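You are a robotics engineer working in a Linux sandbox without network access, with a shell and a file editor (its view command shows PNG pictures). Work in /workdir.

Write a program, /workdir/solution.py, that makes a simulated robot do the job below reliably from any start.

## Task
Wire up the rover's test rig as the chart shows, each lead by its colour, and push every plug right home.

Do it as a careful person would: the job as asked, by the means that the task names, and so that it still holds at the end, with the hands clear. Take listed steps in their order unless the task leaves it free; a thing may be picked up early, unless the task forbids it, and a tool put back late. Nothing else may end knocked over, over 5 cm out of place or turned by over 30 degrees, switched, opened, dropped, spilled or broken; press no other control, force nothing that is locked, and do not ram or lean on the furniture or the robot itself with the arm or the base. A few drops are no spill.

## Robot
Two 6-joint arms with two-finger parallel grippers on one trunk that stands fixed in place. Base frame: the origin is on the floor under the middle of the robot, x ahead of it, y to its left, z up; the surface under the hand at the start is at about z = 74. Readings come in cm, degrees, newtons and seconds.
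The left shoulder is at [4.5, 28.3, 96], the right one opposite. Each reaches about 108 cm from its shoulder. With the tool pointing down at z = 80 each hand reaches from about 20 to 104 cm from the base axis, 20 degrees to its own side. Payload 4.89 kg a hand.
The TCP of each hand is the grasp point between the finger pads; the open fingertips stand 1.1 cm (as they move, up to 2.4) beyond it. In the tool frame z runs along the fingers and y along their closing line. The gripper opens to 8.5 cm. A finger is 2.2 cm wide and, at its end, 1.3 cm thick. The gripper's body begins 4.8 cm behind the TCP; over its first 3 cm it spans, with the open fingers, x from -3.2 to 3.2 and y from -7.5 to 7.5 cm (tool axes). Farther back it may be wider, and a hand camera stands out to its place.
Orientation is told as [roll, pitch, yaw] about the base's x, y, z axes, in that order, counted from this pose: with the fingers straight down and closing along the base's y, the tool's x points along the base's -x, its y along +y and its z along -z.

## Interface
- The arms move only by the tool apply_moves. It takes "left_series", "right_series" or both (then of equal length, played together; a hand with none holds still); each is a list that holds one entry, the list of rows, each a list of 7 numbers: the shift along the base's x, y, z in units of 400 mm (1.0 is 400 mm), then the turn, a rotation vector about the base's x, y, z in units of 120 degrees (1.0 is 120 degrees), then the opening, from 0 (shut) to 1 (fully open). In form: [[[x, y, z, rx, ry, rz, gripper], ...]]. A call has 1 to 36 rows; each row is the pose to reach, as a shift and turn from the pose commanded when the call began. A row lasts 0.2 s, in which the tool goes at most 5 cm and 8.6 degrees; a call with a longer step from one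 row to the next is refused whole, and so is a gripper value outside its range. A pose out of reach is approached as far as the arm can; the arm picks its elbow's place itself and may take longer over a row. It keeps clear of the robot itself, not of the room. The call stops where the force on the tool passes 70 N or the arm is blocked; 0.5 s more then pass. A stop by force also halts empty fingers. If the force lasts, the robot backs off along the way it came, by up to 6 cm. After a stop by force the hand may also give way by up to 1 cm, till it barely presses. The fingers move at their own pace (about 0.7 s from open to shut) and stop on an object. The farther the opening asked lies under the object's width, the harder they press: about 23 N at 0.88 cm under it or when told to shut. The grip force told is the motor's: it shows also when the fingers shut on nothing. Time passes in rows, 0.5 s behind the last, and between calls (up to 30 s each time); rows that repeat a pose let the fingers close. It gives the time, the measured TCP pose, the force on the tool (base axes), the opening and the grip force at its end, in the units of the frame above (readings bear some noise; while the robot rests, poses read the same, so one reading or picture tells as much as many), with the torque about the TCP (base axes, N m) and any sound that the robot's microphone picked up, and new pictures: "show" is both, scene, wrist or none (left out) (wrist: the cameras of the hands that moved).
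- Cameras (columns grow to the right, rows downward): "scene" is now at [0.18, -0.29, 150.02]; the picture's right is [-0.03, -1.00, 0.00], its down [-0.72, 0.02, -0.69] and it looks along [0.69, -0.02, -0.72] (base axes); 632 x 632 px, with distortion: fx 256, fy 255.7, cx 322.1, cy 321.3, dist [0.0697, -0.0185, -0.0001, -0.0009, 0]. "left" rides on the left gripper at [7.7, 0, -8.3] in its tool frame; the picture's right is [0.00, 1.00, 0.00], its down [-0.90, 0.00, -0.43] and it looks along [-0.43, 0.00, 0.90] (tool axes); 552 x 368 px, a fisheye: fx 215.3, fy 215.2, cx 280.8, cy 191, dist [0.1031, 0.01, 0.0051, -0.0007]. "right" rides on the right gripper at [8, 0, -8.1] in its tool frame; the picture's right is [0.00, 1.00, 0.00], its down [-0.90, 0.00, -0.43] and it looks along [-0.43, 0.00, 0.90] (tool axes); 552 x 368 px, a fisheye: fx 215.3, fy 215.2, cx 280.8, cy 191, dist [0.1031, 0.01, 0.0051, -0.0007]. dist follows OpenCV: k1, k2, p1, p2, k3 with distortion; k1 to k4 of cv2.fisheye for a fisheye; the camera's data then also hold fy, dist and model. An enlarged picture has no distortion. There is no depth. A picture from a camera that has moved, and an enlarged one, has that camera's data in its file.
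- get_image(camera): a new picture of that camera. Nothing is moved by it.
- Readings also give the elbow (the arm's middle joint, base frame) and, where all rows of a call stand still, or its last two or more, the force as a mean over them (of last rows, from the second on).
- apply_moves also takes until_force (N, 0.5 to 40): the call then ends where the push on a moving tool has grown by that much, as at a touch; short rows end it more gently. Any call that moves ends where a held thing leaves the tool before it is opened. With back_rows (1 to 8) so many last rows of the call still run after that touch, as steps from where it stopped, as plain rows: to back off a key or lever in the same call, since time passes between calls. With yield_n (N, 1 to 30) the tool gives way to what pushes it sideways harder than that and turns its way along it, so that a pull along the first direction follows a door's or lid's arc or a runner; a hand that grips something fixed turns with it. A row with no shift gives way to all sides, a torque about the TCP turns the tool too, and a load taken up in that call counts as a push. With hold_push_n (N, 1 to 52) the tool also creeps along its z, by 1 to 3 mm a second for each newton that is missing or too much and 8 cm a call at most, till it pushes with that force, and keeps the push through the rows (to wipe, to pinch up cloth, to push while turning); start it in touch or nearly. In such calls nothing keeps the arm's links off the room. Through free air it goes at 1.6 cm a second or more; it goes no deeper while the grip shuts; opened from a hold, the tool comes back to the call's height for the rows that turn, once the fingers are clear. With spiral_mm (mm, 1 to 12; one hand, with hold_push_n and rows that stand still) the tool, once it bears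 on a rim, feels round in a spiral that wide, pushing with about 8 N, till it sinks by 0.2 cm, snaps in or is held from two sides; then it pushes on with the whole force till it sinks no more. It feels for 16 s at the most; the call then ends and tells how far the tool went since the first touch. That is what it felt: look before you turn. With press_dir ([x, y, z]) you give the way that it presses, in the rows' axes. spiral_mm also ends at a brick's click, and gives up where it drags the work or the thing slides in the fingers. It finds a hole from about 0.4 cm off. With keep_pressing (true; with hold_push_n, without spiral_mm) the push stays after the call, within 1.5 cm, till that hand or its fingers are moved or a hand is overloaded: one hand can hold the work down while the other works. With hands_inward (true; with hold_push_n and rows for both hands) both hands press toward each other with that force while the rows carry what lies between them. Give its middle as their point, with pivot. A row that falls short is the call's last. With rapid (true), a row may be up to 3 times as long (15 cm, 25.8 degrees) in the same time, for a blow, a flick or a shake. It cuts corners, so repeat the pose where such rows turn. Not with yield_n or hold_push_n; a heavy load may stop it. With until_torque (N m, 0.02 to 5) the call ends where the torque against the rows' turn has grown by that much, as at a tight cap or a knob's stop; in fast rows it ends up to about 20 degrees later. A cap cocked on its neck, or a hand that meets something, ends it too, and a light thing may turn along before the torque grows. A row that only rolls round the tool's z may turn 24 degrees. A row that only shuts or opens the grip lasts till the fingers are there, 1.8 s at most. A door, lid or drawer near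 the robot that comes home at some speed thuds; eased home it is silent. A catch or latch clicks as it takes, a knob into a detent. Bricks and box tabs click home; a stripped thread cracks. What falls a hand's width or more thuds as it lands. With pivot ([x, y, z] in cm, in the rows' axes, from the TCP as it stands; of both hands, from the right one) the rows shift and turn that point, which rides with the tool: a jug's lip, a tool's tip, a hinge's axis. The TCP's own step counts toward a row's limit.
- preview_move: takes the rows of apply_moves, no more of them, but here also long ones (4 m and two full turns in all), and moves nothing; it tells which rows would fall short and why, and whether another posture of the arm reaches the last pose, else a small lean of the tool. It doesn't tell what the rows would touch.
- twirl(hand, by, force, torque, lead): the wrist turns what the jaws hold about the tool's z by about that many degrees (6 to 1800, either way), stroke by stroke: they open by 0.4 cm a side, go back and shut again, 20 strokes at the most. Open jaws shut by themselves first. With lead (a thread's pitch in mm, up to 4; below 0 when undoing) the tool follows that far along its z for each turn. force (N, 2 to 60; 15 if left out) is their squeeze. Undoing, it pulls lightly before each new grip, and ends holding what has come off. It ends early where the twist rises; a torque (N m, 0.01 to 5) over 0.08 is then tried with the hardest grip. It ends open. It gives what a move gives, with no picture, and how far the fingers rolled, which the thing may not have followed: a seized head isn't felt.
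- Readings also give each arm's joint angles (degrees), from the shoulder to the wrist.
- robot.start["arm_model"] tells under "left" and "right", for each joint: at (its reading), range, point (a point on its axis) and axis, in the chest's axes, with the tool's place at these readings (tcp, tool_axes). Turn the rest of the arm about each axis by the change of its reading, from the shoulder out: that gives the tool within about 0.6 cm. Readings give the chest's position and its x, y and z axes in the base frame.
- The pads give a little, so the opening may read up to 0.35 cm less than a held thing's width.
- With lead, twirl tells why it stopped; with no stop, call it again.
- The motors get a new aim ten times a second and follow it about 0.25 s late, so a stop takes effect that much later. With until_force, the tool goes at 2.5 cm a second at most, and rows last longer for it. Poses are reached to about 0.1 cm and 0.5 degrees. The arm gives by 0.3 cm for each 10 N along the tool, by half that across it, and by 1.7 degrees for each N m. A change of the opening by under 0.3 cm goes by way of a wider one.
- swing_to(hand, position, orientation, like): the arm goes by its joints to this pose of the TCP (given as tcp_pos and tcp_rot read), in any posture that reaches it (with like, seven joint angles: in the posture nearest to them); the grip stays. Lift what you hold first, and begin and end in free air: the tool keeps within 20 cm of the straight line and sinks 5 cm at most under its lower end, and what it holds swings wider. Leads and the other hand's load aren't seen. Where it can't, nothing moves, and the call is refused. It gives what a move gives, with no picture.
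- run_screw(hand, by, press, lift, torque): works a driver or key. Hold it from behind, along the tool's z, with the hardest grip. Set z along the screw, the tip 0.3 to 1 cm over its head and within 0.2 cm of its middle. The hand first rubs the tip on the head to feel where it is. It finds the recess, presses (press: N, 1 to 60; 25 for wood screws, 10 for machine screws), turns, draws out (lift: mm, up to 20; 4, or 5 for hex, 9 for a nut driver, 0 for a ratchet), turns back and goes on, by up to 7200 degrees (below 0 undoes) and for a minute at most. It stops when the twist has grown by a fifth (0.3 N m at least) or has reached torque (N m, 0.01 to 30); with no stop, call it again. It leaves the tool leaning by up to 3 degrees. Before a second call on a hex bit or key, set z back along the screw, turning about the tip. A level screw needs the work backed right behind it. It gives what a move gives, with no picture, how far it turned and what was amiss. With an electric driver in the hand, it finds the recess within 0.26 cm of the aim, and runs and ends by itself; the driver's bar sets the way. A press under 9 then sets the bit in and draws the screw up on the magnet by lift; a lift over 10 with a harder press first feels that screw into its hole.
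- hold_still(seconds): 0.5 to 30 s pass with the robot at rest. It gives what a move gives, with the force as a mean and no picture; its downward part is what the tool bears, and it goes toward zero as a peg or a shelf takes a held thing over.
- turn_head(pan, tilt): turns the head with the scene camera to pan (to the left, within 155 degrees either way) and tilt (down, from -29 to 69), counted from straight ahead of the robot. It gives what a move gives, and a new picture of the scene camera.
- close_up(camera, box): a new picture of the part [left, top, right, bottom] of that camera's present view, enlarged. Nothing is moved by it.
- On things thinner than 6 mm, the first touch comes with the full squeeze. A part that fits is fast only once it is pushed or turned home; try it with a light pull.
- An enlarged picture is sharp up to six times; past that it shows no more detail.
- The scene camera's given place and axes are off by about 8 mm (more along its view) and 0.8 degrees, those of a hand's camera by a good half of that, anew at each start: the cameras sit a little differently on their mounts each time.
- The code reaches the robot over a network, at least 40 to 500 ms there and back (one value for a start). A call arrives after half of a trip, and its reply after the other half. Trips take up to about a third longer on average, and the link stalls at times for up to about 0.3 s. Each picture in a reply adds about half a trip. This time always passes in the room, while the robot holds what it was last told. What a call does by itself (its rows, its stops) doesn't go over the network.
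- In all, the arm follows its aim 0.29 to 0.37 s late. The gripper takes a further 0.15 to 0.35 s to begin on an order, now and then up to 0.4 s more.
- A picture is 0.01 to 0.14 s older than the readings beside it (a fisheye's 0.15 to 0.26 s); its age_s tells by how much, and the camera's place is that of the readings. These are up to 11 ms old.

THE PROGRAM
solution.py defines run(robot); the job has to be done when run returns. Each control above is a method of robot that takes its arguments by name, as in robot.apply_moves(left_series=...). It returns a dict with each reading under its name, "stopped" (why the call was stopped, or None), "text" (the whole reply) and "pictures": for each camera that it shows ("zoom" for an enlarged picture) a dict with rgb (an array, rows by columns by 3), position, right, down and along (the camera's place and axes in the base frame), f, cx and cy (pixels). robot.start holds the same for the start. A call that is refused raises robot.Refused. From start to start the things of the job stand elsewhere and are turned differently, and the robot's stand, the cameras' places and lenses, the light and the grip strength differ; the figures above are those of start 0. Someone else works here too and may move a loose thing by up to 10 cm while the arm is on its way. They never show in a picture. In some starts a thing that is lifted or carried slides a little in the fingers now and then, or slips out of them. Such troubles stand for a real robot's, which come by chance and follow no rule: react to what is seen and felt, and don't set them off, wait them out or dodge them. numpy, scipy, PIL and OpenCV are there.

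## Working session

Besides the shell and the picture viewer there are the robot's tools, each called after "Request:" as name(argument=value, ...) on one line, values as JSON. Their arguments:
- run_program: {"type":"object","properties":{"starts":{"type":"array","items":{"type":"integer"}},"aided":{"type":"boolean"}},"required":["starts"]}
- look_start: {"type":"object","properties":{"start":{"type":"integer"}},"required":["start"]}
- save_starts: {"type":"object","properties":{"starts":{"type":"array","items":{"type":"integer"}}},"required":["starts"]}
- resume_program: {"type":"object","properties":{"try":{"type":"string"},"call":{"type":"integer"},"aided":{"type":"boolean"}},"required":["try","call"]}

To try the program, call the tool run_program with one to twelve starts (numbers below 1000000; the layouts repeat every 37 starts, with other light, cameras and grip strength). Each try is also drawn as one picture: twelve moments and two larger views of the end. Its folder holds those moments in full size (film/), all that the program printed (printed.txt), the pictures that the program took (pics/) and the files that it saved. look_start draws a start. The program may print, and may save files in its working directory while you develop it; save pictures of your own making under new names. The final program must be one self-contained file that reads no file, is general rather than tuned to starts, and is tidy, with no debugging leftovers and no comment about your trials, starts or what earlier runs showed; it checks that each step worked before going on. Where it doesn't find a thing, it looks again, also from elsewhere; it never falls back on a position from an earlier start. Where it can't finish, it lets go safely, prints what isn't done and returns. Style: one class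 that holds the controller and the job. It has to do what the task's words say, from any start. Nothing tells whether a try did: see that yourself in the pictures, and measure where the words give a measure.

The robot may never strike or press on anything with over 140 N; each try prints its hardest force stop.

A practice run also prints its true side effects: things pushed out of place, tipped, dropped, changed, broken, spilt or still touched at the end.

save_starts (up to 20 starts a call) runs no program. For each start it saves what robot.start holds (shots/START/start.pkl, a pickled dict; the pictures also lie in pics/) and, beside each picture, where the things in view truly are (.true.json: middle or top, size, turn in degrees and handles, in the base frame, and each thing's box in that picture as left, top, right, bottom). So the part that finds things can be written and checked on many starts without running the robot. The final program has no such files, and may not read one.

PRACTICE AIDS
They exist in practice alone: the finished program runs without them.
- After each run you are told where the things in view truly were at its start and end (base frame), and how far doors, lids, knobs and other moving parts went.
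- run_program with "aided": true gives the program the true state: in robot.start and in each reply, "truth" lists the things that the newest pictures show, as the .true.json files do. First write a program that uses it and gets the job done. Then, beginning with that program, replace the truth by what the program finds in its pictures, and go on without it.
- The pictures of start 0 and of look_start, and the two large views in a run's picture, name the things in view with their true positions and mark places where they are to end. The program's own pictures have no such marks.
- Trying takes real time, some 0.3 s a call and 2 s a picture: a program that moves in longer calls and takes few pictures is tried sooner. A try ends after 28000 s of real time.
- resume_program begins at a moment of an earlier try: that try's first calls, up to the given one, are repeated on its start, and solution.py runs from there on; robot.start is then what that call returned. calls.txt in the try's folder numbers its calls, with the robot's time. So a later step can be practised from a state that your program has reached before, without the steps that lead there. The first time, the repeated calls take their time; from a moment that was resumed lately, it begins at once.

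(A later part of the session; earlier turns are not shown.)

```bash
cd /workdir/dev; ls; wc -l head.py see.py job.py dbg.py; cat mk.sh; cat ed.py
```

```text
E0.pkl
acts.py
ba.py
ba2.py
ba3.py
brief.sh
cache10.pkl
cache12.pkl
cal.pkl
clean.py
dbg.py
dbg1.py
dbg2.py
dbg_v10.py
dbg_v11.py
dbg_v12.py
dbg_v8.py
dbg_v9.py
drift.pkl
drift.py
drift2.py
dry.py
e40.py
e41.py
e42.py
e43.py
ed.py
first.py
head.py
head_v1.py
head_v10.py
head_v11.py
head_v12.py
head_v3.py
head_v4.py
head_v5.py
head_v6.py
head_v7.py
head_v8.py
head_v9.py
hov.py
hs.py
job.py
job_v1.py
job_v10.py
job_v11.py
job_v12.py
job_v2.py
job_v3.py
job_v4.py
job_v5.py
job_v6.py
job_v7.py
job_v8.py
job_v9.py
lib.py
m0.png
m1.png
m2.png
m3.png
meas.py
mk.sh
mont.py
moves.pkl
moves.py
o.png
o1.png
o2.png
o3.png
o4.png
ps.py
replay.py
resume_tail.py
see.py
see_v1.py
see_v10.py
see_v11.py
see_v12.py
see_v2.py
see_v3.py
see_v4.py
see_v5.py
see_v6.py
see_v7.py
see_v8.py
see_v9.py
solution_v8dbg.py
starts.py
story.py
story2.py
story3.py
survey.py
t1.py
t10.py
t11.py
t12.py
t13.py
t14.py
t15.py
t16.py
t17.py
t18.py
t19.py
t2.py
t20.py
t21.py
t22.py
t23.py
t3.py
t30.py
t31.py
t32.py
t33.py
t34.py
t35.py
t36.py
t37.py
t38.py
t4.py
t5.py
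t6.py
t7.py
t8.py
t9.py
t_spot.py
tilts.py
tl.py
v1.py
xbase.py
  126 head.py
  343 see.py
  775 job.py
  133 dbg.py
 1377 total
#!/bin/bash
cd /workdir/dev
cat head.py see.py job.py > clean.py
if [ "$1" = clean ]; then cp clean.py ../solution.py; else cat clean.py dbg.py > ../solution.py; fi
python3 -m pyflakes clean.py 2>/dev/null; python3 -c "import ast;ast.parse(open('../solution.py').read())"; awk 'length>125{print FILENAME": "FNR}' clean.py
def sub(path, old, new, count=1):
    s=open(path).read()
    assert s.count(old)>=1, (path, old[:60])
    open(path,'w').write(s.replace(old,new) if count==0 else s.replace(old,new,count))
def between(path, start, end, new):
    s=open(path).read(); i=s.index(start); j=s.index(end,i) if end else len(s)
    open(path,'w').write(s[:i]+new+s[j:])
J='job.py'
```

```bash
cd /workdir/dev; cat head.py; sed -n 1,330p job.py
```

```text
"""Wires up the rover's test rig: finds the rig and the plugs with the cameras and pushes each plug home."""
from itertools import combinations, permutations

import cv2
import numpy as np
from scipy.ndimage import percentile_filter
from scipy.optimize import least_squares
from scipy.spatial.transform import Rotation

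# Lengths are in cm, angles in degrees, forces in N. The work is planned in the rig's frame: its origin lies on the
# table under the controller's middle socket, x points into the rig's face, y to the left and z up.
TABLE_Z = 74.0
SOCKET_Z = 2.9
SOCKETS = {'GPS unit': 22.5, 'CAMERA unit': 14.5, 'GPS': 7.6, 'CAM': 3.8, 'RADIO': 0.0, 'DRIVE': -3.8, 'POWER': -7.6,
           'RADIO unit': -14.5, 'DRIVER unit': -22.5, '12 V unit': -30.5}
CHART = {'white': ('GPS unit', 'GPS'), 'blue': ('CAMERA unit', 'CAM'), 'yellow': ('RADIO', 'RADIO unit'),
         'green': ('DRIVE', 'DRIVER unit'), 'red': ('POWER', '12 V unit')}
LEAD = {socket: colour for colour, pair in CHART.items() for socket in pair}
PARTNER = {one: other for pair in CHART.values() for one, other in (pair, pair[::-1])}
PAINT = {'red': (0, 18, 0.49), 'yellow': (52, 16, 0.57), 'green': (136, 35, 0.4), 'blue': (223, 20, 0.44)}
MOUTH = {'white': (1.3, 0.55), 'blue': (1.3, 0.55), 'yellow': (1.3, 0.9), 'green': (1.3, 0.9), 'red': (0.68, 0.68)}
TIP = {'white': 0.9, 'blue': 0.9, 'yellow': 1.3, 'green': 1.3, 'red': 1.0}
BODY = np.array([1.5, 0.9, 0.65])  # half the size of a plug's body
CABLE = 41.0  # from one plug's strain relief to the other's
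REACH = 90.3  # of a wrist from its arm's first axis, with the hand low over the table
WRIST = 24.2  # from the TCP back to the wrist
OPEN = 2.6  # the opening that goes round a plug and fits between two seated ones
GRIPS = [(along, across, twist) for along in (-0.12, -0.5, -0.9)  # where, on a plug, and how turned the fingers may be
         for across, twist in ((0, 0), (0.2, 0), (-0.2, 0), (0, 10), (0, -10))]
VIEWPOINTS = ((2, 0, -30, 0, 22), (2, 0, -20, -30, 19), (2, 22, -15, 0, 19),  # along the rig, roll, pitch, yaw, distance
              (8, 0, -38, 0, 18), (12, 0, -5, 0, 18), (18, -22, -20, 25, 20))
SIDE = {'left': 1, 'right': -1}
AHEAD, LEFT, UP = np.eye(3)
DOWNWARD = np.diag([-1.0, 1.0, -1.0])
CORNERS = np.array([[x, y, z] for x in (-1, 1) for y in (-1, 1) for z in (-1, 1)], float)


def turn(roll=0.0, pitch=0.0, yaw=0.0):
    return Rotation.from_euler('xyz', [roll, pitch, yaw], degrees=True).as_matrix()


def ramp(value, low, high):
    return np.clip((value - low) / (high - low), 0, 1)


def points(x, y, z):
    return np.stack(np.broadcast_arrays(x, y, z), -1).astype(float)


def mouth(socket):
    return np.array([0.0, SOCKETS[socket], SOCKET_Z])


def seat(socket):
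    """Where the middle of a plug's body is when the plug is home."""
    return mouth(socket) - BODY[0] * AHEAD


def tool_axes(yaw=0.0, lean=0.0):
    """A hand's axes with the fingers down, turned by a yaw and with their tips leaning ahead."""
    return turn(pitch=-lean, yaw=yaw) @ DOWNWARD


def tips_at(place, axes, height):
    """Where the TCP is when the fingers point through a place and their tips are so high above the table."""
    tcp = height - 2.38 * axes[2, 2] + 1.1 * abs(axes[2, 0])
    return place + axes[:, 2] * (tcp - place[2]) / axes[2, 2]


def heading(axes):
    return np.degrees(np.arctan2(-axes[0, 1], axes[1, 1]))


def facing(yaw, most=150):
    """The yaw of a hand that grasps a thing lying at this yaw: from behind, unless it would have to turn too far."""
    return yaw if abs(yaw) <= most else yaw - np.copysign(180, yaw)


def project(view, places):
    """The pixels at which points appear in a view."""
    local = (np.asarray(places, float) - view['position']) @ view['axes'].T
    depth = np.maximum(local[..., 2], 1e-3)
    x, y = local[..., 0] / depth, local[..., 1] / depth
    k = view.get('dist')
    if k is not None:
        r = np.hypot(x, y) + 1e-9
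        if view.get('model') == 'fisheye':
            a = np.arctan(r)
            gain = a * (1 + k[0] * a**2 + k[1] * a**4 + k[2] * a**6 + k[3] * a**8) / r
        else:
            r = np.minimum(r, 2.0)
            gain = 1 + k[0] * r**2 + k[1] * r**4 + k[4] * r**6
        x, y = x * gain, y * gain
    return np.stack([x * view['f'] + view['cx'], y * view.get('fy', view['f']) + view['cy']], -1)


def sample(image, pixels):
    pixels = np.asarray(pixels, np.float32)
    return cv2.remap(image, pixels[..., 0], pixels[..., 1], cv2.INTER_LINEAR, borderMode=cv2.BORDER_REPLICATE)


def inside(view, pixels, margin=0):
    size = np.array(view['rgb'].shape[1::-1])
    return ((pixels >= margin) & (pixels <= size - 1 - margin)).all(-1)


def remount(view, error):
    """The view with its camera shifted and turned in its own axes."""
    return dict(view, position=view['position'] + error[:3] @ view['axes'],
                axes=Rotation.from_rotvec(error[3:], degrees=True).as_matrix() @ view['axes'])


def from_rig(view, rig):
    """A base-frame view told in the frame of a rig at (x, y, z, yaw)."""
    axes = turn(yaw=rig[3])
    return dict(view, position=(view['position'] - rig[:3]) @ axes, axes=view['axes'] @ axes)


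def peak(score):
    """Row and column of a map's highest value, to a fraction of a cell; None if it lies on the rim."""
    i, j = np.unravel_index(np.argmax(score), score.shape)
    if not (0 < i < score.shape[0] - 1 and 0 < j < score.shape[1] - 1):
        return None
    lines = np.array([score[i - 1:i + 2, j], score[i, j - 1:j + 2]])
    return [i, j] + 0.5 * (lines[:, 0] - lines[:, 2]) / np.minimum(lines @ [1, -2, 1], -1e-9)

class Wiring:
    """Plugs each lead of the test rig into the two sockets that the chart gives for its colour."""

    def __init__(self, robot):
        self.robot = robot
        self.state = dict(robot.start)
        self.grip = {hand: 1.0 for hand in SIDE}
        self.heard = ''
        self.rig = np.zeros(4)
        self.mount = {camera: np.zeros(6) for camera in ('left', 'right', 'scene')}
        self.lens = {camera: self.as_view(picture) for camera, picture in robot.start['pictures'].items()}
        self.eye = {}
        for hand in SIDE:
            place, axes = self.pose(hand)
            self.eye[hand] = ((self.lens[hand]['position'] - place) @ axes, self.lens[hand]['axes'] @ axes)
        self.sightings = []
        self.grey = {}
        self.table = None
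        self.plugs = {}
        self.seated = set()
        self.failures = dict.fromkeys(SOCKETS, 0)
        self.misses = dict.fromkeys(SOCKETS, 0)
        self.drawn = dict.fromkeys(SOCKETS, 0)

    # Moving

    def in_rig(self, place):
        return (np.asarray(place, float) - self.rig[:3]) @ turn(yaw=self.rig[3])

    def pose(self, hand):
        axes = turn(yaw=-self.rig[3]) @ turn(*self.state[hand + '_tcp_rot']) @ DOWNWARD
        return self.in_rig(self.state[hand + '_tcp_pos']), axes

    def gap(self, hand):
        return self.state[hand + '_finger_gap']

    def force(self, hand):
        return np.array(self.state[hand + '_contact_force']) @ turn(yaw=self.rig[3])

    def reach_left(self, hand, place, axes):
        """By how many cm a hand could reach beyond this pose, or by how many degrees turn beyond it."""
        axis = np.add(self.robot.start['arm_model'][hand]['point'][0], self.robot.start['chest position'])
        x, y, _ = np.transpose(place - WRIST * axes[:, 2] - self.in_rig(axis))
        return np.minimum(REACH - np.hypot(x, y), 160 - abs(heading(axes) - np.degrees(np.arctan2(y, x))))

    def choose_hand(self, *poses):
        """The hand and the least lean that reach all these (place, yaw) pairs, or None."""
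        for lean in (0, 7, 14):
            spare = {hand: min(self.reach_left(hand, place, tool_axes(yaw, lean)) for place, yaw in poses)
                     for hand in SIDE}
            if max(spare.values()) > 0:
                return max(spare, key=spare.get), lean
        return None

    def play(self, hand, rows, **options):
        """Play rows of shift, turn and opening; tell whether they ran to their end."""
        to_base = turn(yaw=self.rig[3])
        for first in range(0, len(rows), 36):
            part = np.array(rows[first:first + 36], float)
            before = np.array(rows[first - 1], float) if first else np.zeros(7)
            spin = Rotation.from_rotvec(part[:, 3:6], degrees=True) * Rotation.from_rotvec(-before[3:6], degrees=True)
            part[:, :3] = (part[:, :3] - before[:3]) @ to_base.T / 40
            part[:, 3:6] = spin.as_rotvec(degrees=True) @ to_base.T / 120
            reply = self.robot.apply_moves(**{hand + '_series': [part.tolist()]}, **options)
            self.state.update(reply)
            self.heard += ''.join(line for line in reply['text'].split('\n') if line.startswith('heard'))
            if reply['stopped']:
                return False
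        return True

    def move(self, hand, *path, axes=None, gap=None, step=3.0, rest=0, **options):
        """Go through the points of a path in straight lines, turning to the given axes on its longest leg."""
        place, now = self.pose(hand)
        if gap is not None:
            self.grip[hand] = gap / 8.5
        spin = np.zeros(3) if axes is None else Rotation.from_matrix(axes @ now.T).as_rotvec(degrees=True)
        corners = np.array([place, *(path or [place])], float) - place
        legs = np.diff(corners, axis=0)
        turning = int(np.argmax(np.linalg.norm(legs * [1, 1, 0.01], axis=1)))
        rows = []
        for k, leg in enumerate(legs):
            count = np.ceil(max(1, np.linalg.norm(leg) / step, np.linalg.norm(spin) / 7 * (k == turning)))
            rows += [[*(corners[k] + share * leg), *(spin * np.clip(k - turning + share, 0, 1)), self.grip[hand]]
                     for share in np.arange(1, count + 1) / count]
        return self.play(hand, rows + rows[-1:] * rest, **options)

    def shift(self, hand, by, **options):
        return self.move(hand, self.pose(hand)[0] + by, **options)

    def settle(self, hand, place, axes):
        """Take out what a move has left undone; tell whether the hand is there."""
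        for _ in range(3):
            now, now_axes = self.pose(hand)
            miss = np.linalg.norm(place - now)
            if miss > 1.5 or (miss < 0.04 and Rotation.from_matrix(axes @ now_axes.T).magnitude() < 0.008):
                break
            self.move(hand, place, axes=axes, step=0.5, rest=1)
        return np.linalg.norm(place - self.pose(hand)[0]) < 0.2

    def travel(self, hand, place, axes, height=10.0, **options):
        """Go to a pose, keeping at least so high over the table on the way."""
        if abs(heading(axes) - heading(self.pose(hand)[1])) > 170:
            self.move(hand, axes=tool_axes())
        ends = [end + (height - end[2]) * UP for end in (self.pose(hand)[0], place) if end[2] < height - 0.1]
        return self.move(hand, *ends, place, axes=axes, **options)

    def park(self, hand):
        place = self.in_rig([52.0, 46.0 * SIDE[hand], TABLE_Z + 26])
        if np.linalg.norm(place - self.pose(hand)[0]) > 2:
            self.travel(hand, place, tool_axes(), height=14, step=4.5)

    def take_hand(self, hand):
        """Leave the space over the table to one hand."""
        for other in SIDE:
            if other != hand:
                self.park(other)

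    # Looking

    @staticmethod
    def as_view(picture):
        u, _, v = np.linalg.svd(np.array([picture['right'], picture['down'], picture['along']], float))
        return dict(picture, axes=u @ v, position=np.array(picture['position'], float))

    def whole_view(self, camera):
        return self.as_view(self.robot.get_image(camera=camera)['pictures'][camera])

    def close_up(self, camera, places):
        """An enlarged picture that holds the given points, in the base frame and with the camera's given pose."""
        lens = from_rig(self.lens[camera], self.rig)
        if camera in SIDE:
            (place, axes), (offset, own) = self.pose(camera), self.eye[camera]
            lens.update(position=place + axes @ offset, axes=own @ axes.T)
        pixels = project(remount(lens, self.mount[camera]), places)
        size = np.array(lens['rgb'].shape[1::-1])
        low = np.clip(pixels.min(0), 0, size - 30)
        high = np.clip(pixels.max(0), low + 30, size)
        reply = self.robot.close_up(camera=camera, box=[int(edge) for edge in (*low, *high)])
        return self.as_view(reply['pictures']['zoom'])

    def look(self, camera, places):
        return from_rig(remount(self.close_up(camera, places), self.mount[camera]), self.rig)

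    def look_at_grip(self, hand):
        place, axes = self.pose(hand)
        return self.look(hand, place + np.array([[-4.2, 0, -1], [3.2, 0, 2.3], [0, 2.4, 2], [0, -2.4, 2]]) @ axes.T)

    # Finding the rig

    def find_rig(self):
        """Look for the rig with the head, turning it if need be, till the rig has been found and measured."""
        for pan in (None, 0, 25, -25):
            if pan is not None:
                self.lens['scene'] = self.as_view(self.robot.turn_head(pan=pan, tilt=45)['pictures']['scene'])
            rough = spot_rig(self.whole_view('scene'))
            if rough is not None and self.measure_rig(rough):
                return True
        return False

    def measure_rig(self, rough):
        """Measure the rig's pose, from ever closer, together with the way each camera sits on its mount."""
        self.rig, self.mount, self.sightings = rough, dict.fromkeys(self.mount, np.zeros(6)), []
        self.aim('left', 2, 0, -20, 0, 38)
        nearer = spot_rig(self.whole_view('left'))
        if nearer is not None and np.linalg.norm(nearer[:2] - rough[:2]) < 12:
            self.rig = nearer
        if not all(map(self.calibrate, SIDE)) or len({socket for *_, seen in self.sightings for socket in seen}) < 8:
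            return False
        head = self.lens['scene']
        true, seen = (head['axes'] @ (rig[:3] - head['position']) for rig in (self.rig, rough))
        self.mount['scene'] = np.r_[0, 0, 0, np.degrees(np.cross(true, seen) / (true @ seen))]
        self.sight('scene', [mouth('GPS unit') + 4 * LEFT, mouth('12 V unit') - 4 * LEFT], 3.6, 0.08)
        return True

    def aim(self, hand, along, roll, pitch, yaw, away):
        """Point a hand's camera at the rig's face, so far along it to the hand's side. Gives points that frame the view."""
        side, (offset, own) = SIDE[hand], self.eye[hand]
        axes = turn(roll * side, pitch, yaw * side) @ DOWNWARD
        right, down, ahead = own @ axes.T
        target = np.array([0, along * side, SOCKET_Z])
        self.travel(hand, target - away * ahead - axes @ offset, axes, height=8, rest=2)
        return target + 0.55 * away * np.array([right, -right, down, -down])

    def calibrate(self, hand):
        seen = 0
        for viewpoint in VIEWPOINTS:
            seen += self.sight(hand, self.aim(hand, *viewpoint), 1.2 if seen else 3.2)
        self.park(hand)
        return seen >= 4

    def sight(self, camera, places, reach, least=0.25):
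        """Find sockets in a new picture, and fit the rig's pose and the cameras' mounts to all that were seen."""
        picture = self.close_up(camera, places)
        found = find_sockets(from_rig(remount(picture, self.mount[camera]), self.rig), reach, least)
        if len(found) < (4 if reach > 1.5 else 2):
            return False
        sightings = self.sightings + [(camera, picture, found)]
        split = lambda x: dict(zip(self.mount, x[4:].reshape(-1, 6)))

        def misfit(x):
            errors = [project(from_rig(remount(view, split(x)[name]), x[:4]), [*map(mouth, seen)]) - [*seen.values()]
                      for name, view, seen in sightings]
            return np.r_[np.concatenate(errors).ravel(), 0.5 * x[4:], 0.3 * (x[2] - TABLE_Z)]

        rough = least_squares(misfit, np.concatenate([self.rig, *self.mount.values()])).x
        fitted = least_squares(misfit, rough, loss='cauchy', f_scale=0.7).x
        if abs(split(fitted)[camera] / [1, 1, 2, 1, 1, 1]).max() > (2 if camera in SIDE else 4):
            return False
        self.rig, self.mount, self.sightings = fitted[:4], split(fitted), sightings
        return True

    # Finding the plugs

    def survey(self):
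        """Map the table from the head, with both hands out of the way, and tell each empty socket its plug."""
        self.take_hand(None)
        view = self.look('scene', points([0, 0, -26, -26], [34, -42, 34, -42], 0))
        self.table = plan_view(view, (-33, -48), (0, 40), 0.125)
        self.grey = self.grey or dict.fromkeys(SIDE, self.table['grey'])
        last_seen = [dict(self.plugs[socket], score=0) for socket in self.loose() if self.plugs[socket].get('score')]
        self.seated = {socket for socket in sorted(self.seated)
                       if looks_filled(view, self.table['grey'], socket) or self.inspect(socket)}
        self.plugs = {}
        for colour in CHART:
            found = find_plugs(self.table, colour, self.seated)
            if len(found) < len(self.empty(colour)):
                found += self.search(colour) + [plug for plug in last_seen if plug['colour'] == colour]
                found.sort(key=lambda plug: -plug['score'])
                found = found[:1] + [plug for plug in found if distance(plug, found[0]) > 1.5]
            self.pair_up(colour, found)

    def search(self, colour):
        """Look for a lead's loose plugs with the hands, from over each part of the table."""
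        found = []
        for along in (22, 6, -12, -30):
            middle = np.array([-13.0, along, 0])
            hand, lean = self.choose_hand((middle, 0)) or (None, 0)
            if hand:
                self.take_hand(hand)
                self.travel(hand, middle + [5, 0, 22], tool_axes(0, lean), gap=8.5, step=4.5, rest=2)
                view = self.look(hand, put(zone((-15, 13), (-15, 15), 0, 2), middle, 0))
                plan = plan_view(view, middle[:2] - [20, 16], middle[:2] + [13, 16], 0.1)
                found += find_plugs(plan, colour, self.seated)
        return found

    def empty(self, colour):
        return [socket for socket in CHART[colour] if socket not in self.seated]

    def loose(self):
        return [socket for socket in self.plugs if socket not in self.seated]

    def pair_up(self, colour, found):
        """Share a lead's loose plugs out among its empty sockets, so that it doesn't cross itself."""
        self.plugs.update({socket: dict(colour=colour, place=seat(socket), yaw=0.0)
                           for socket in CHART[colour] if socket in self.seated})
        sockets = self.empty(colour)
        found = sorted(found[:len(sockets)], key=lambda plug: -plug['place'][1])
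        if len(found) == 1:
            sockets.sort(key=lambda socket: abs(SOCKETS[socket] - found[0]['place'][1]))
        self.plugs.update(zip(sockets, found))
        for socket in sockets:
            if socket not in self.plugs and PARTNER[socket] in self.plugs:
                self.plugs[socket] = far_end(self.table, self.plugs[PARTNER[socket]])

    # Planning. A cable that is laid over a loose plug, or a plug close beside it, keeps the fingers from it.

    def solids(self, *sockets):
        """Points of all plugs but those for these sockets, with the stiff ends of the seated ones' cables."""
        body, tail = zone((-1.5, 1.5), (-0.9, 0.9), 0, 0.3), lambda length: zone((-length, 2.3), (-0.3, 0.3), 0, 0.3)
        shapes = [put(np.vstack([body, tail(3.7 if name in self.seated else 2.4)]), plug['place'], plug['yaw'])
                  for name, plug in self.plugs.items() if name not in sockets]
        return np.vstack([np.empty((0, 3)), *shapes])

    def best_grip(self, socket):
        """The place and yaw at which the fingers have most room round a loose plug, and the room they have."""
        plug, solids, offers = self.plugs[socket], self.solids(socket), []
        for along, across, twist in GRIPS:
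            place, yaw = plug['place'] + turn(yaw=plug['yaw']) @ [along, across, 0], facing(plug['yaw']) + twist
            room = slack(place, yaw, OPEN, solids)
            offers.append((min(room, 0.3) + 0.2 * along - 0.4 * abs(across) - 0.012 * abs(twist), place, yaw, room))
        return max(offers, key=lambda offer: offer[0])[1:]

    def hemmed_in(self, socket):
        return self.best_grip(socket)[2] < -0.1

    def way_along(self, socket):
        """The nearest free point on a plug's axis from which open fingers meet only loose plugs on their way to it."""
        plug, solids, fixed = self.plugs[socket], self.solids(socket), self.solids(*self.loose())
        for along in sorted(np.arange(-3.5, 5.1, 0.25), key=lambda along: max(along, -2 * along)):
            entry, yaw = plug['place'] + along * turn(yaw=plug['yaw'])[:, 0], facing(plug['yaw'])
            path = np.linspace(entry, plug['place'], 6)
            if slack(entry, yaw, OPEN, solids) > 0.2 and all(slack(place, yaw, OPEN, fixed) > 0 for place in path):
                return entry
        return None

    def harm(self, first, later):
        """What speaks against plugging in the lead of one colour before that of another."""
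        own, others = ([self.plugs[name] for name in self.loose() if LEAD[name] == colour] for colour in (first, later))
        cost = sum(crowding(socket, plug) + 0.5 * covering(socket, plug) for socket in self.empty(first) for plug in others)
        for plug in own:
            cost += 0.6 * ramp(cables_at(self.table, plug)[later][0], 0.2, 0.7)
            cost += 0.3 * sum(distance(plug, other) < 3.2 for other in others)
        return cost + 0.2 * min(self.failures[socket] for socket in CHART[first]) + 2 - len(own)

    def risk_to_partner(self, socket):
        """How likely a lead's other end is to be hemmed in once this end is plugged in."""
        if PARTNER[socket] not in self.loose():
            return 0
        plug, other = self.plugs[socket], self.plugs[PARTNER[socket]]
        push = (SOCKETS[socket] - plug['place'][1]) * np.sign(other['place'][1] - plug['place'][1])
        return (sum(crowding(name, other) for name in self.seated | {socket}) + 0.5 * ramp(other['place'][0], -7, -4)
                + 0.08 * max(push, 0))

    def next_socket(self):
        """The socket to fill next, or None. A lead that is begun or troublesome is finished before any other."""
        hopeful = [socket for socket in self.loose() if self.failures[socket] < 12]
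        begun = [socket for socket in hopeful if PARTNER[socket] in self.seated or self.failures[socket] > 3]
        if begun or not hopeful:
            return max(begun, key=self.failures.get, default=None)
        colours = [colour for colour in CHART if set(CHART[colour]).intersection(hopeful)]
        harms = {pair: self.harm(*pair) for pair in permutations(colours, 2)}
        order = min(permutations(colours), key=lambda order: sum(harms[pair] for pair in combinations(order, 2)))
        return min((socket for socket in hopeful if LEAD[socket] == order[0]),
                   key=lambda name: self.risk_to_partner(name) + 0.3 * self.hemmed_in(name) + 0.1 * self.failures[name])

    def endangered(self, socket):
        """A loose plug near the rig that should be drawn back before this socket is filled, or None."""
        for name in sorted(self.loose(), key=lambda name: -self.plugs[name]['place'][0]):
            plug = self.plugs[name]
            risk = (self.risk_to_partner(socket) if name == PARTNER[socket]
```

```bash
cd /workdir/dev; sed -n 330,775p job.py
```

```text
            risk = (self.risk_to_partner(socket) if name == PARTNER[socket]
                    else sum(crowding(empty, plug) for empty in self.empty(LEAD[socket])))
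            if name != socket and plug['place'][0] > -8 and risk > 0.3 and self.drawn[name] < 3:
                return name
        return None

    def strayed(self):
        """An empty socket whose lead runs from its other socket off the table's near side, or None."""
        for socket in map(PARTNER.get, sorted(self.seated)):
            unseen = socket not in self.seated and self.plugs.get(socket, {}).get('score', 0) < 0.6
            if unseen and self.drawn[socket] < 6 and outgoing_strand(self.table, LEAD[socket]):
                return socket
        return None

    def free_spot(self, socket, yaw, hand, lean):
        """A clear place on the table for this socket's plug, within this hand's reach and one's for the socket."""
        plug = self.plugs[socket]
        spots = zone((-20, -9), (-40, 32), BODY[2], 1.0)
        clutter = np.max(list(around(self.table, plug, 'tint').values()), axis=0)
        room = zone((-2.5, 3.0), (-3.2, 3.2), 0.4, 0.2) @ turn(yaw=yaw).T
        cost = 12 * read(self.table, clutter, spots[:, None] * [1, 1, 0] + room).mean(1)
        cost += 0.04 * np.linalg.norm(spots - plug['place'], axis=1) + 0.02 * np.linalg.norm(spots - seat(socket), axis=1)
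        cost += 10 * (self.reach_left(hand, spots, tool_axes(yaw, lean)) < 0)
        cost += 2 * np.array([self.choose_hand((spot, yaw), (seat(socket), 0)) is None for spot in spots])
        if PARTNER[socket] in self.plugs:
            apart = spots - self.plugs[PARTNER[socket]]['place']
            cost += 0.5 * np.maximum(np.linalg.norm(apart, axis=1) - 26, 0)
            cost += ramp(apart[:, 1] * np.sign(SOCKETS[socket] - SOCKETS[PARTNER[socket]]), 5, 0)
        return spots[np.argmin(cost)]

    # Handling a plug

    def overlook(self, hand, lean, place, yaw, height):
        """A hand's view of the table at and behind a place, from so high over it, and the plan view of that."""
        self.take_hand(hand)
        self.travel(hand, place + height * UP, tool_axes(yaw, lean), height=9, gap=OPEN, step=4.5, rest=2)
        view = self.look(hand, put(height * points([0.47, -1.53, 0, 0], [0, 0, 0.88, -0.88], 0), place, yaw))
        plan = plan_view(view, place[:2] - 1.65 * height, place[:2] + 1.65 * height, 0.007 * height)
        self.grey[hand] = plan['grey']
        return view, plan

    def hover(self, hand, lean, socket):
        """Look at a loose plug from close above and note how it lies now. Gives the plan view and if it shows the plug."""
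        for _ in range(3):
            plug = self.plugs[socket]
            yaw = facing(plug['yaw'])
            view, plan = self.overlook(hand, lean, plug['place'], yaw, 8.5)
            found = min(find_plugs(plan, plug['colour'], self.seated), key=lambda one: distance(one, plug), default=None)
            if found is None or distance(found, plug) > 4:
                return plan, self.refine(hand, plug, view, [0.4, 0.4, 0, 0, 0, 6])
            self.plugs[socket] = found
            if distance(found, plug) < 1.2 and abs(facing(found['yaw']) - yaw) < 20:
                self.refine(hand, found, view, [0.2, 0.2, 0, 0, 0, 4])
                return plan, True
        return plan, False

    def refine(self, hand, plug, view, spread):
        """Measure a lying plug's place and yaw on its outline, seen from behind. Tell whether the view shows that."""
        if facing(plug['yaw']) != plug['yaw']:
            return False
        fit = fit_plug(view, plug['colour'], self.grey[hand], plug['place'], turn(yaw=plug['yaw']), spread)
        if fit['fit'] > 0.48:
            plug.update(place=fit['place'], yaw=plug['yaw'] + fit['change'][5], score=fit['fit'])
        return fit['fit'] > 0.48

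    def lower(self, hand, place, axes, clearance, gap):
        """Bring the fingertips down over a point till they are so high above the table. Tell whether they got there."""
        goal = tips_at(place, axes, clearance)
        if self.pose(hand)[0][2] > goal[2] + 2:
            above = goal + 2.8 * UP
            if self.travel(hand, above, axes, height=min(self.pose(hand)[0][2], 9), gap=gap, step=0.5, until_force=8):
                self.settle(hand, above, axes)
        if np.linalg.norm((self.pose(hand)[0] - goal)[:2]) < 0.5 and np.linalg.norm(self.force(hand)) < 6:
            self.move(hand, goal, axes=axes, gap=gap, step=0.4, until_force=4)
        if np.linalg.norm(self.pose(hand)[0] - goal) > 0.45:
            self.let_go(hand, gap)
            return False
        return True

    def pinch(self, hand, place, axes, clearance, gap=OPEN):
        """Shut the fingers round a point, with their tips so high above the table."""
        return self.lower(hand, place, axes, clearance, gap) and self.move(hand, gap=0)

    def holds(self, hand):
        return 1.55 < self.gap(hand) < 1.9

    def let_go(self, hand, gap=OPEN):
        """Open the fingers and lift them clear, giving way to a cable that hangs on them till it drops off."""
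        self.move(hand, gap=gap)
        for _ in range(5):
            risen = self.shift(hand, (18 - self.pose(hand)[0][2]) * UP, step=0.5, rest=2, until_force=3)
            place, pull = self.pose(hand)[0], self.force(hand) * [1, 1, 0]
            if np.linalg.norm(pull) > 2 or (not risen and place[2] > 7):
                pull += AHEAD * (place[0] < -7)
                self.shift(hand, 2 * pull / max(np.linalg.norm(pull), 1), step=0.4, until_force=3)
            elif risen:
                break

    def lay_down(self, hand, place, axes):
        """Carry the held plug over a place, lower it till it touches the table and let go."""
        if self.gap(hand) > 1:
            self.travel(hand, place * [1, 1, 0] + 6.5 * UP, axes, height=6.5, step=0.5, until_force=6)
            self.shift(hand, (tips_at(place, axes, 0.15) - self.pose(hand)[0]) * UP, step=0.3, until_force=3)
        self.let_go(hand)

    def topple(self, hand, lean, socket):
        """Lay a plug that was grasped on its edge down flat, each time the other way, as its cable may twist it back."""
        spot = self.free_spot(socket, 0, hand, lean)
        self.travel(hand, spot + 6 * UP, tool_axes(0, lean), height=6.5, step=0.5, until_force=6)
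        self.move(hand, axes=turn(roll=46 * (-1)**self.failures[socket]) @ tool_axes(0, lean))
        self.shift(hand, -6 * UP, step=0.4, until_force=3)
        self.shift(hand, 0.5 * UP)
        self.move(hand, gap=2.4)
        self.shift(hand, 4 * UP - 5 * self.pose(hand)[1][:, 2])

    def tow(self, hand, lean, socket):
        """Draw a plug by its own cable away from the rig and the other plugs. Each new try takes hold farther from it."""
        plug, solids = self.plugs[socket], self.solids(socket)
        behind = put(points(-5, 0, 0), plug['place'], facing(plug['yaw']))
        _, plan = self.overlook(hand, lean, behind, facing(plug['yaw']), 12.5)
        own, others = plan['tint'][plug['colour']], foreign(plan, plug['colour'])
        fingers = zone((-1.2, 1.2), (-1.9, 1.9), 0)
        flanks, between = fingers[abs(fingers[:, 1]) > 0.6], fingers[abs(fingers[:, 1]) < 0.8]
        choices = []
        for k, (place, yaw) in list(enumerate(trace_cable(plan, plug, 17)))[3:]:
            on = lambda image, shape: read(plan, image, put(shape + place[2] * UP, place, yaw)).mean()
            cost = (10 * on(others, between) + 14 * max(on(others, fingers + lift * UP) for lift in (0, 2.5))
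                    + 5 * on(own, flanks) + 2 * (1 - on(own, zone((-1, 1), (0, 0), 0)))
                    + 0.04 * abs(k - 14 * (self.failures[socket] % 3)))
            reached = self.reach_left(hand, place, tool_axes(facing(yaw, 100), lean)) > 0
            if reached and cost < 5 and slack(place, yaw, 1.4, solids) > 0.2:
                choices.append((cost, k, place, yaw))
        _, k, place, yaw = min(choices, default=(None,) * 4)
        if choices and self.pinch(hand, place, tool_axes(facing(yaw, 100), lean), 0.06, gap=1.1):
            if self.gap(hand) > 0.1:
                self.pull(hand, socket, yaw, np.clip(plug['place'][0] + 11.5 + 0.1 * k, 4.5, 9))
            self.drop_cable(hand)

    def drop_cable(self, hand):
        """Let go of a pinched cable, opening wide just over the lying plugs, as a bent cable jams in a narrow gap."""
        self.shift(hand, (3.9 - self.pose(hand)[0][2]) * UP, gap=1.4, step=0.4, until_force=3)
        self.let_go(hand, gap=5)

    def reel_in(self, socket):
        """Draw a lead's end that has gone over the table's near edge back towards its socket."""
        self.drawn[socket] += 1
        place, yaw = outgoing_strand(self.table, LEAD[socket])
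        hand, lean = self.choose_hand((place, yaw)) or (None, 0)
        if hand:
            self.take_hand(hand)
            self.travel(hand, place + 9 * UP, tool_axes(yaw, lean), gap=1.4, step=4.5, rest=2)
            if self.pinch(hand, place, tool_axes(yaw, lean), 0.06, gap=1.4):
                root = SOCKETS[PARTNER[socket]]
                goal = points(-12, root + np.copysign(17, SOCKETS[socket] - root), 6)
                self.move(hand, self.pose(hand)[0] + 3.5 * UP, goal, step=0.4, until_force=8)
                self.drop_cable(hand)

    def pull(self, hand, socket, yaw, length):
        """Pull a pinched cable that lies at this yaw backward, and aside to where its plug has room."""
        place, solids = self.plugs[socket]['place'], self.solids(socket)
        homeward = np.sign(SOCKETS[socket] - place[1])
        aside = max(np.arange(-4, 4.1, 0.5) * homeward,
                    key=lambda by: min(slack(place + by * LEFT, 0, OPEN, solids), 1) - 0.1 * abs(by) + 0.03 * by * homeward)
        here, axes = self.pose(hand)
        swing = -np.clip(yaw / 2, -25, 25)
        start, back = here + UP + aside * LEFT, -length * turn(yaw=np.clip(yaw, -90, 90) + swing)[:, 0]
        self.move(hand, here + UP, start + 0.4 * back, start + back, axes=turn(yaw=swing) @ axes, step=0.4, until_force=4)

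    def brush(self, hand, lean, socket, plan):
        """Come down beside the cables that run over a plug, and push them aside with the backs of the opening fingers."""
        plug, height = self.plugs[socket], 2 * BODY[2] + 0.17
        middle, yaw, _ = self.best_grip(socket)
        entry = plug['place'] + turn(yaw=plug['yaw']) @ way_in(plan, plug, self.solids(socket))
        self.move(hand, gap=0)
        if not self.lower(hand, entry, tool_axes(yaw, lean), height, 0):
            return False
        self.move(hand, tips_at(middle, tool_axes(yaw, lean), height), gap=0, step=0.15, until_force=4)
        self.move(hand, gap=OPEN)
        self.refine(hand, plug, self.look_at_grip(hand), [0.5, 0.4, 0, 0, 0, 8])
        middle, yaw, _ = self.best_grip(socket)
        self.settle(hand, tips_at(middle, tool_axes(yaw, lean), height), tool_axes(yaw, lean))
        return True

    def plough(self, hand, lean, socket):
        """Come down open in line with a plug and go along it, pushing off the loose plugs that lie close beside it."""
        plug = self.plugs[socket]
        axes = tool_axes(facing(plug['yaw']), lean)
        if not self.lower(hand, self.way_along(socket), axes, 0.48, OPEN):
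            return False
        for name in self.loose():
            if name != socket and distance(self.plugs[name], plug) < 6:
                del self.plugs[name]
        for _ in range(4):
            aim = plug['place']
            self.move(hand, tips_at(aim, axes, 0.48), step=0.2, until_force=4)
            self.refine(hand, plug, self.look_at_grip(hand), [1.2, 0.3, 0, 0, 0, 8])
            if np.linalg.norm(plug['place'] - aim) < 0.35:
                break
        return True

    def shed_cable(self, hand, lean, plug):
        """Pinch a plug anew, sliding down close along its sides, so that a cable beside it ends up under a fingertip."""
        height, axes = 2 * BODY[2] + 0.25, self.pose(hand)[1]
        self.move(hand, gap=OPEN)
        self.shift(hand, (tips_at(plug['place'], axes, height) - self.pose(hand)[0]) * UP, step=0.4)
        self.move(hand, gap=2.05)
        self.refine(hand, plug, self.look_at_grip(hand), [0.4, 0.4, 0, 0, 0, 8])
        axes = tool_axes(facing(plug['yaw']), lean)
        self.settle(hand, tips_at(plug['place'], axes, height), axes)
        return self.pinch(hand, plug['place'], axes, 0.48, gap=2.05)

    def grasp(self, hand, lean, socket):
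        """Take a loose plug by its body, and give how it sits in the fingers. If that fails, free it for later."""
        plan, seen = self.hover(hand, lean, socket)
        plug, hemmed = self.plugs[socket], self.hemmed_in(socket)
        self.misses[socket] += 1
        if not seen or (hemmed and self.way_along(socket) is None) or self.misses[socket] > 2:
            if seen or self.misses[socket] > 1:
                self.misses[socket] = 0
                self.tow(hand, lean, socket)
            return None
        tangled = hemmed or np.max(list(cables_at(plan, plug).values())) > 0.3
        if tangled and not (self.plough(hand, lean, socket) if hemmed else self.brush(hand, lean, socket, plan)):
            return None
        middle, yaw, _ = self.best_grip(socket)
        if not self.pinch(hand, middle, tool_axes(yaw, lean), 0.48 if tangled else 0.14):
            return None
        if 1.9 <= self.gap(hand) < 2.4 and not self.shed_cable(hand, lean, plug):
            return None
        place, axes = self.pose(hand)
        held = ((plug['place'] - place) @ axes * [1, 0, 1], tool_axes(0, lean).T)
        if 1.05 < self.gap(hand) <= 1.55:
            self.topple(hand, lean, socket)
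            return None
        if self.holds(hand) and facing(plug['yaw']) == plug['yaw']:
            view = self.look_at_grip(hand)
            held = self.refit(hand, plug['colour'], held, view)
            if tangled:
                plan = plan_view(view, plug['place'][:2] - 6, plug['place'][:2] + 6, 0.06)
                held = held if max(lengths[0] for lengths in cables_at(plan, plug).values()) < 0.8 else None
        if not held or not self.holds(hand):
            self.let_go(hand)
            return None
        if tangled:
            back = place + 0.3 * UP - 2.5 * turn(yaw=plug['yaw'])[:, 0]
            self.move(hand, place + 0.3 * UP, back, step=0.4, until_force=3)
        self.misses[socket] = 0
        return held

    def draw_back(self, socket):
        """Tow a loose plug away from the rig."""
        self.drawn[socket] += 1
        hand, lean = self.choose_hand((self.plugs[socket]['place'], facing(self.plugs[socket]['yaw']))) or (None, 0)
        if hand and self.hover(hand, lean, socket)[1]:
            self.tow(hand, lean, socket)

    def fetch(self, socket):
        """Take a loose plug to its socket, or to a better place if it can't go there at once. Tell if it is home."""
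        lying = (self.plugs[socket]['place'], facing(self.plugs[socket]['yaw']))
        direct = self.choose_hand(lying, (seat(socket), 0))
        hand, lean = direct or self.choose_hand(lying) or (None, 0)
        if self.failures[socket] % 4 == 3:
            lean = 14  # a plug that its cable tips nose-up can only be brought level by a hand that leans
        held = hand and self.grasp(hand, lean, socket)
        if held:
            plug, axes = self.plugs[socket], self.pose(hand)[1]
            if abs(plug['yaw']) > 120 and PARTNER[socket] in self.seated:
                # Slack ahead of the plug would get in front of the sockets, so the lead is drawn out straight first.
                self.travel(hand, points(-38, SOCKETS[PARTNER[socket]], 6.7), axes, height=6.7, step=0.5, until_force=3)
            yaw = 0 if facing(plug['yaw']) == plug['yaw'] else np.copysign(55, plug['yaw'])
            if yaw or not direct or not self.insert(hand, socket, held):
                self.lay_down(hand, self.free_spot(socket, yaw, hand, lean), turn(yaw=yaw - plug['yaw']) @ axes)
        return socket in self.seated

    # Plugging in

    def refit(self, hand, colour, held, view):
        """How the plug sits in the fingers now, given how it sat before: its place and axes in the tool's frame."""
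        place, axes = self.pose(hand)
        expected = (place + axes @ held[0], axes @ held[1])
        fit = fit_plug(view, colour, self.grey[hand], *expected, [0.2, 0.15, 0, 0, 0, 0])
        slid = fit_plug(view, colour, self.grey[hand], *expected, [0.5, 0.12, 0.6, 0, 22, 0])
        if slid['fit'] > fit['fit'] + 0.08 or abs(fit['change'][0]) > 0.3:
            fit = slid
        return ((fit['place'] - place) @ axes, axes.T @ fit['axes']) if fit['fit'] > 0.45 else None

    def insert(self, hand, socket, held):
        """Carry the held plug to its socket and push it home. If that fails, the plug stays clear of the socket."""
        colour, target = LEAD[socket], mouth(socket)
        before = lambda gap: target - (BODY[0] + TIP[colour] + gap) * AHEAD - held[1].T @ held[0]
        if not self.travel(hand, before(1.6), held[1].T, height=6.7, step=0.5, until_force=6):
            return False
        for attempt in range(4):
            self.settle(hand, before(1.6), held[1].T)
            view = self.look_at_grip(hand)
            held = self.holds(hand) and self.refit(hand, colour, held, view)
            if not held or not -0.15 < held[1][2, 0] < 0.5:
                return False
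            seen = find_socket(view, socket, 0.45)
            if seen is not None:
                target = mouth(socket) + (seen - mouth(socket)) * [0, 1, 0.5]
            gap = 0.4 if attempt else 0.3
            self.move(hand, before(gap), axes=held[1].T, step=0.5, until_force=8)
            if not self.settle(hand, before(gap), held[1].T):
                return False
            self.heard = ''
            if attempt:
                ahead = turn(yaw=self.rig[3]) @ AHEAD
                self.move(hand, rest=2, hold_push_n=17, spiral_mm=5, press_dir=ahead.tolist())
            else:
                self.move(hand, before(-TIP[colour] - 0.5), step=0.15, until_force=16)
            place, axes = self.pose(hand)
            depth = (place + axes @ (held[0] + held[1][:, 0] * (BODY[0] + TIP[colour])))[0]
            if ('snap' in self.heard or depth > 0.55) and self.press_home(hand):
                self.let_go(hand)
                self.seated.add(socket)
                self.failures = {name: min(count, 9) * (name != socket) for name, count in self.failures.items()}
                return True
            self.shift(hand, -1.8 * AHEAD, step=0.3)
            self.move(hand, before(1.6), axes=held[1].T, step=0.5)
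        return False

    def press(self, hand, push):
        """Push the held plug against its stop with this force, and take the load off it again."""
        self.shift(hand, 1.5 * AHEAD, step=0.1, until_force=max(4, push + min(self.force(hand)[0], 0)))
        for _ in range(2):
            if np.linalg.norm(self.force(hand)) > 2.5:
                self.shift(hand, self.force(hand) * [0.015, 0.015, 0.025], rest=1)

    def press_home(self, hand):
        """Press the held plug harder till it snaps in, and once more after that. Tell if it snapped."""
        for push in (20, 26, 32):
            snapped = 'snap' in self.heard
            self.press(hand, push)
            if snapped:
                break
        return 'snap' in self.heard

    def inspect(self, socket):
        """Look at the plug in a socket. Gives its pose and how that differs from home, or None if it has come out."""
        hand, _ = self.choose_hand((seat(socket), 0))
        self.take_hand(hand)
        self.travel(hand, seat(socket) + [-2.5, 0, 6.5], tool_axes(0, 28), height=11, gap=OPEN, step=4.5, rest=2)
        view = self.look(hand, seat(socket) + points([2.5, -6, 0, 0], [0, 0, 3.5, -3.5], 0))
        fit = fit_plug(view, LEAD[socket], self.grey[hand], seat(socket), np.eye(3),
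                       [0.4, 0.12, 0.05, 0, 6, 5], pivot=BODY[0])
        return fit if fit['fit'] > 0.4 else None

    def is_home(self, socket, tolerance):
        fit = self.inspect(socket)
        if not fit:
            self.seated.discard(socket)
        return fit and fit['change'][0] > -tolerance and (abs(fit['change'][4:]) < [6.3, 2.5]).all()

    def push_again(self, socket, anew):
        """Push the plug in a socket against its stop. If it had come loose, or if so asked, plug it in anew."""
        fit = self.inspect(socket)
        hand, lean = self.choose_hand((seat(socket), 0))
        if fit and self.pinch(hand, (fit['place'] + seat(socket)) / 2, tool_axes(0, lean), fit['place'][2] - 0.5):
            before = self.pose(hand)[0]
            self.press(hand, 22)
            place, axes = self.pose(hand)
            if not anew and (place - before)[0] < 0.25:
                self.let_go(hand)
            elif self.pull_out(hand, socket) and not self.insert(hand, socket, ((seat(socket) - place) @ axes, axes.T)):
                self.lay_down(hand, self.free_spot(socket, 0, hand, lean), tool_axes(0, lean))

    def pull_out(self, hand, socket):
        """Draw the held plug out of its socket and tell if it came. If it doesn't, leave it there pushed home."""
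        if self.shift(hand, -3 * AHEAD, step=0.2, until_force=30):
            self.seated.discard(socket)
            return True
        self.press(hand, 24)
        self.let_go(hand)
        return False

    def unplug(self, socket):
        """Take a plug out of its socket again and lay it down."""
        hand, lean = self.choose_hand((seat(socket), 0))
        self.take_hand(hand)
        self.travel(hand, seat(socket) + 7 * UP, tool_axes(0, lean), gap=OPEN, step=4.5, rest=2)
        if self.pinch(hand, seat(socket), tool_axes(0, lean), SOCKET_Z - 0.5) and self.pull_out(hand, socket):
            self.lay_down(hand, self.free_spot(socket, 0, hand, lean), tool_axes(0, lean))

    def in_the_way(self, socket):
        """Another plug that has to make way because this socket's plug can't be got past it, or None."""
        hemmed = self.hemmed_in(socket)
        if self.failures[socket] % 6 < (3 if hemmed else 5):
            return None
        away = {name: distance(plug, self.plugs[socket]) for name, plug in self.plugs.items() if name != socket}
        near = [name for name in away if away[name] < (7 if name in self.seated else 4 * hemmed)]
        return min(near, key=away.get, default=None)

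    # The job

    def secure(self):
        """Push every plug once more, as work beside it may have eased it out, and look at each. Tell if none came out."""
        doubtful = plugged = [socket for socket in SOCKETS if socket in self.seated]
        for anew in (False, True, True):
            for socket in doubtful:
                self.push_again(socket, anew)
            doubtful = [socket for socket in plugged if socket in self.seated
                        and not self.is_home(socket, 0.28 if anew and socket in doubtful else 0.19)]
            if not doubtful or not self.seated.issuperset(plugged):
                return self.seated.issuperset(plugged)
        self.seated.difference_update(doubtful)
        return True

    def wire(self):
        for _ in range(70):
            self.survey()
            socket = self.next_socket()
            if self.strayed():
                self.reel_in(self.strayed())
            elif socket is None:
                if self.secure():
                    return
            elif self.endangered(socket):
                self.draw_back(self.endangered(socket))
            elif self.in_the_way(socket):
                other = self.in_the_way(socket)
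                (self.unplug if other in self.seated else self.fetch)(other)
                self.failures[socket] += 1
            elif not self.fetch(socket):
                self.failures[socket] += 1

    def do_job(self):
        try:
            self.take_hand(None)
            if self.find_rig():
                self.wire()
            else:
                print('The rig was not found.')
        except self.robot.Refused as refusal:
            print('A move was refused:', refusal)
        for hand in SIDE:
            if self.grip[hand] == 0:
                self.shift(hand, (2.6 - self.pose(hand)[0][2]) * UP, step=0.4, until_force=3)
                self.let_go(hand)
            self.park(hand)
        missing = [f'{LEAD[socket]} lead in {socket}' for socket in SOCKETS if socket not in self.seated]
        print('Not done: ' + ', '.join(missing) if missing else 'All ten plugs are home.')


def run(robot):
    Wiring(robot).do_job()
```

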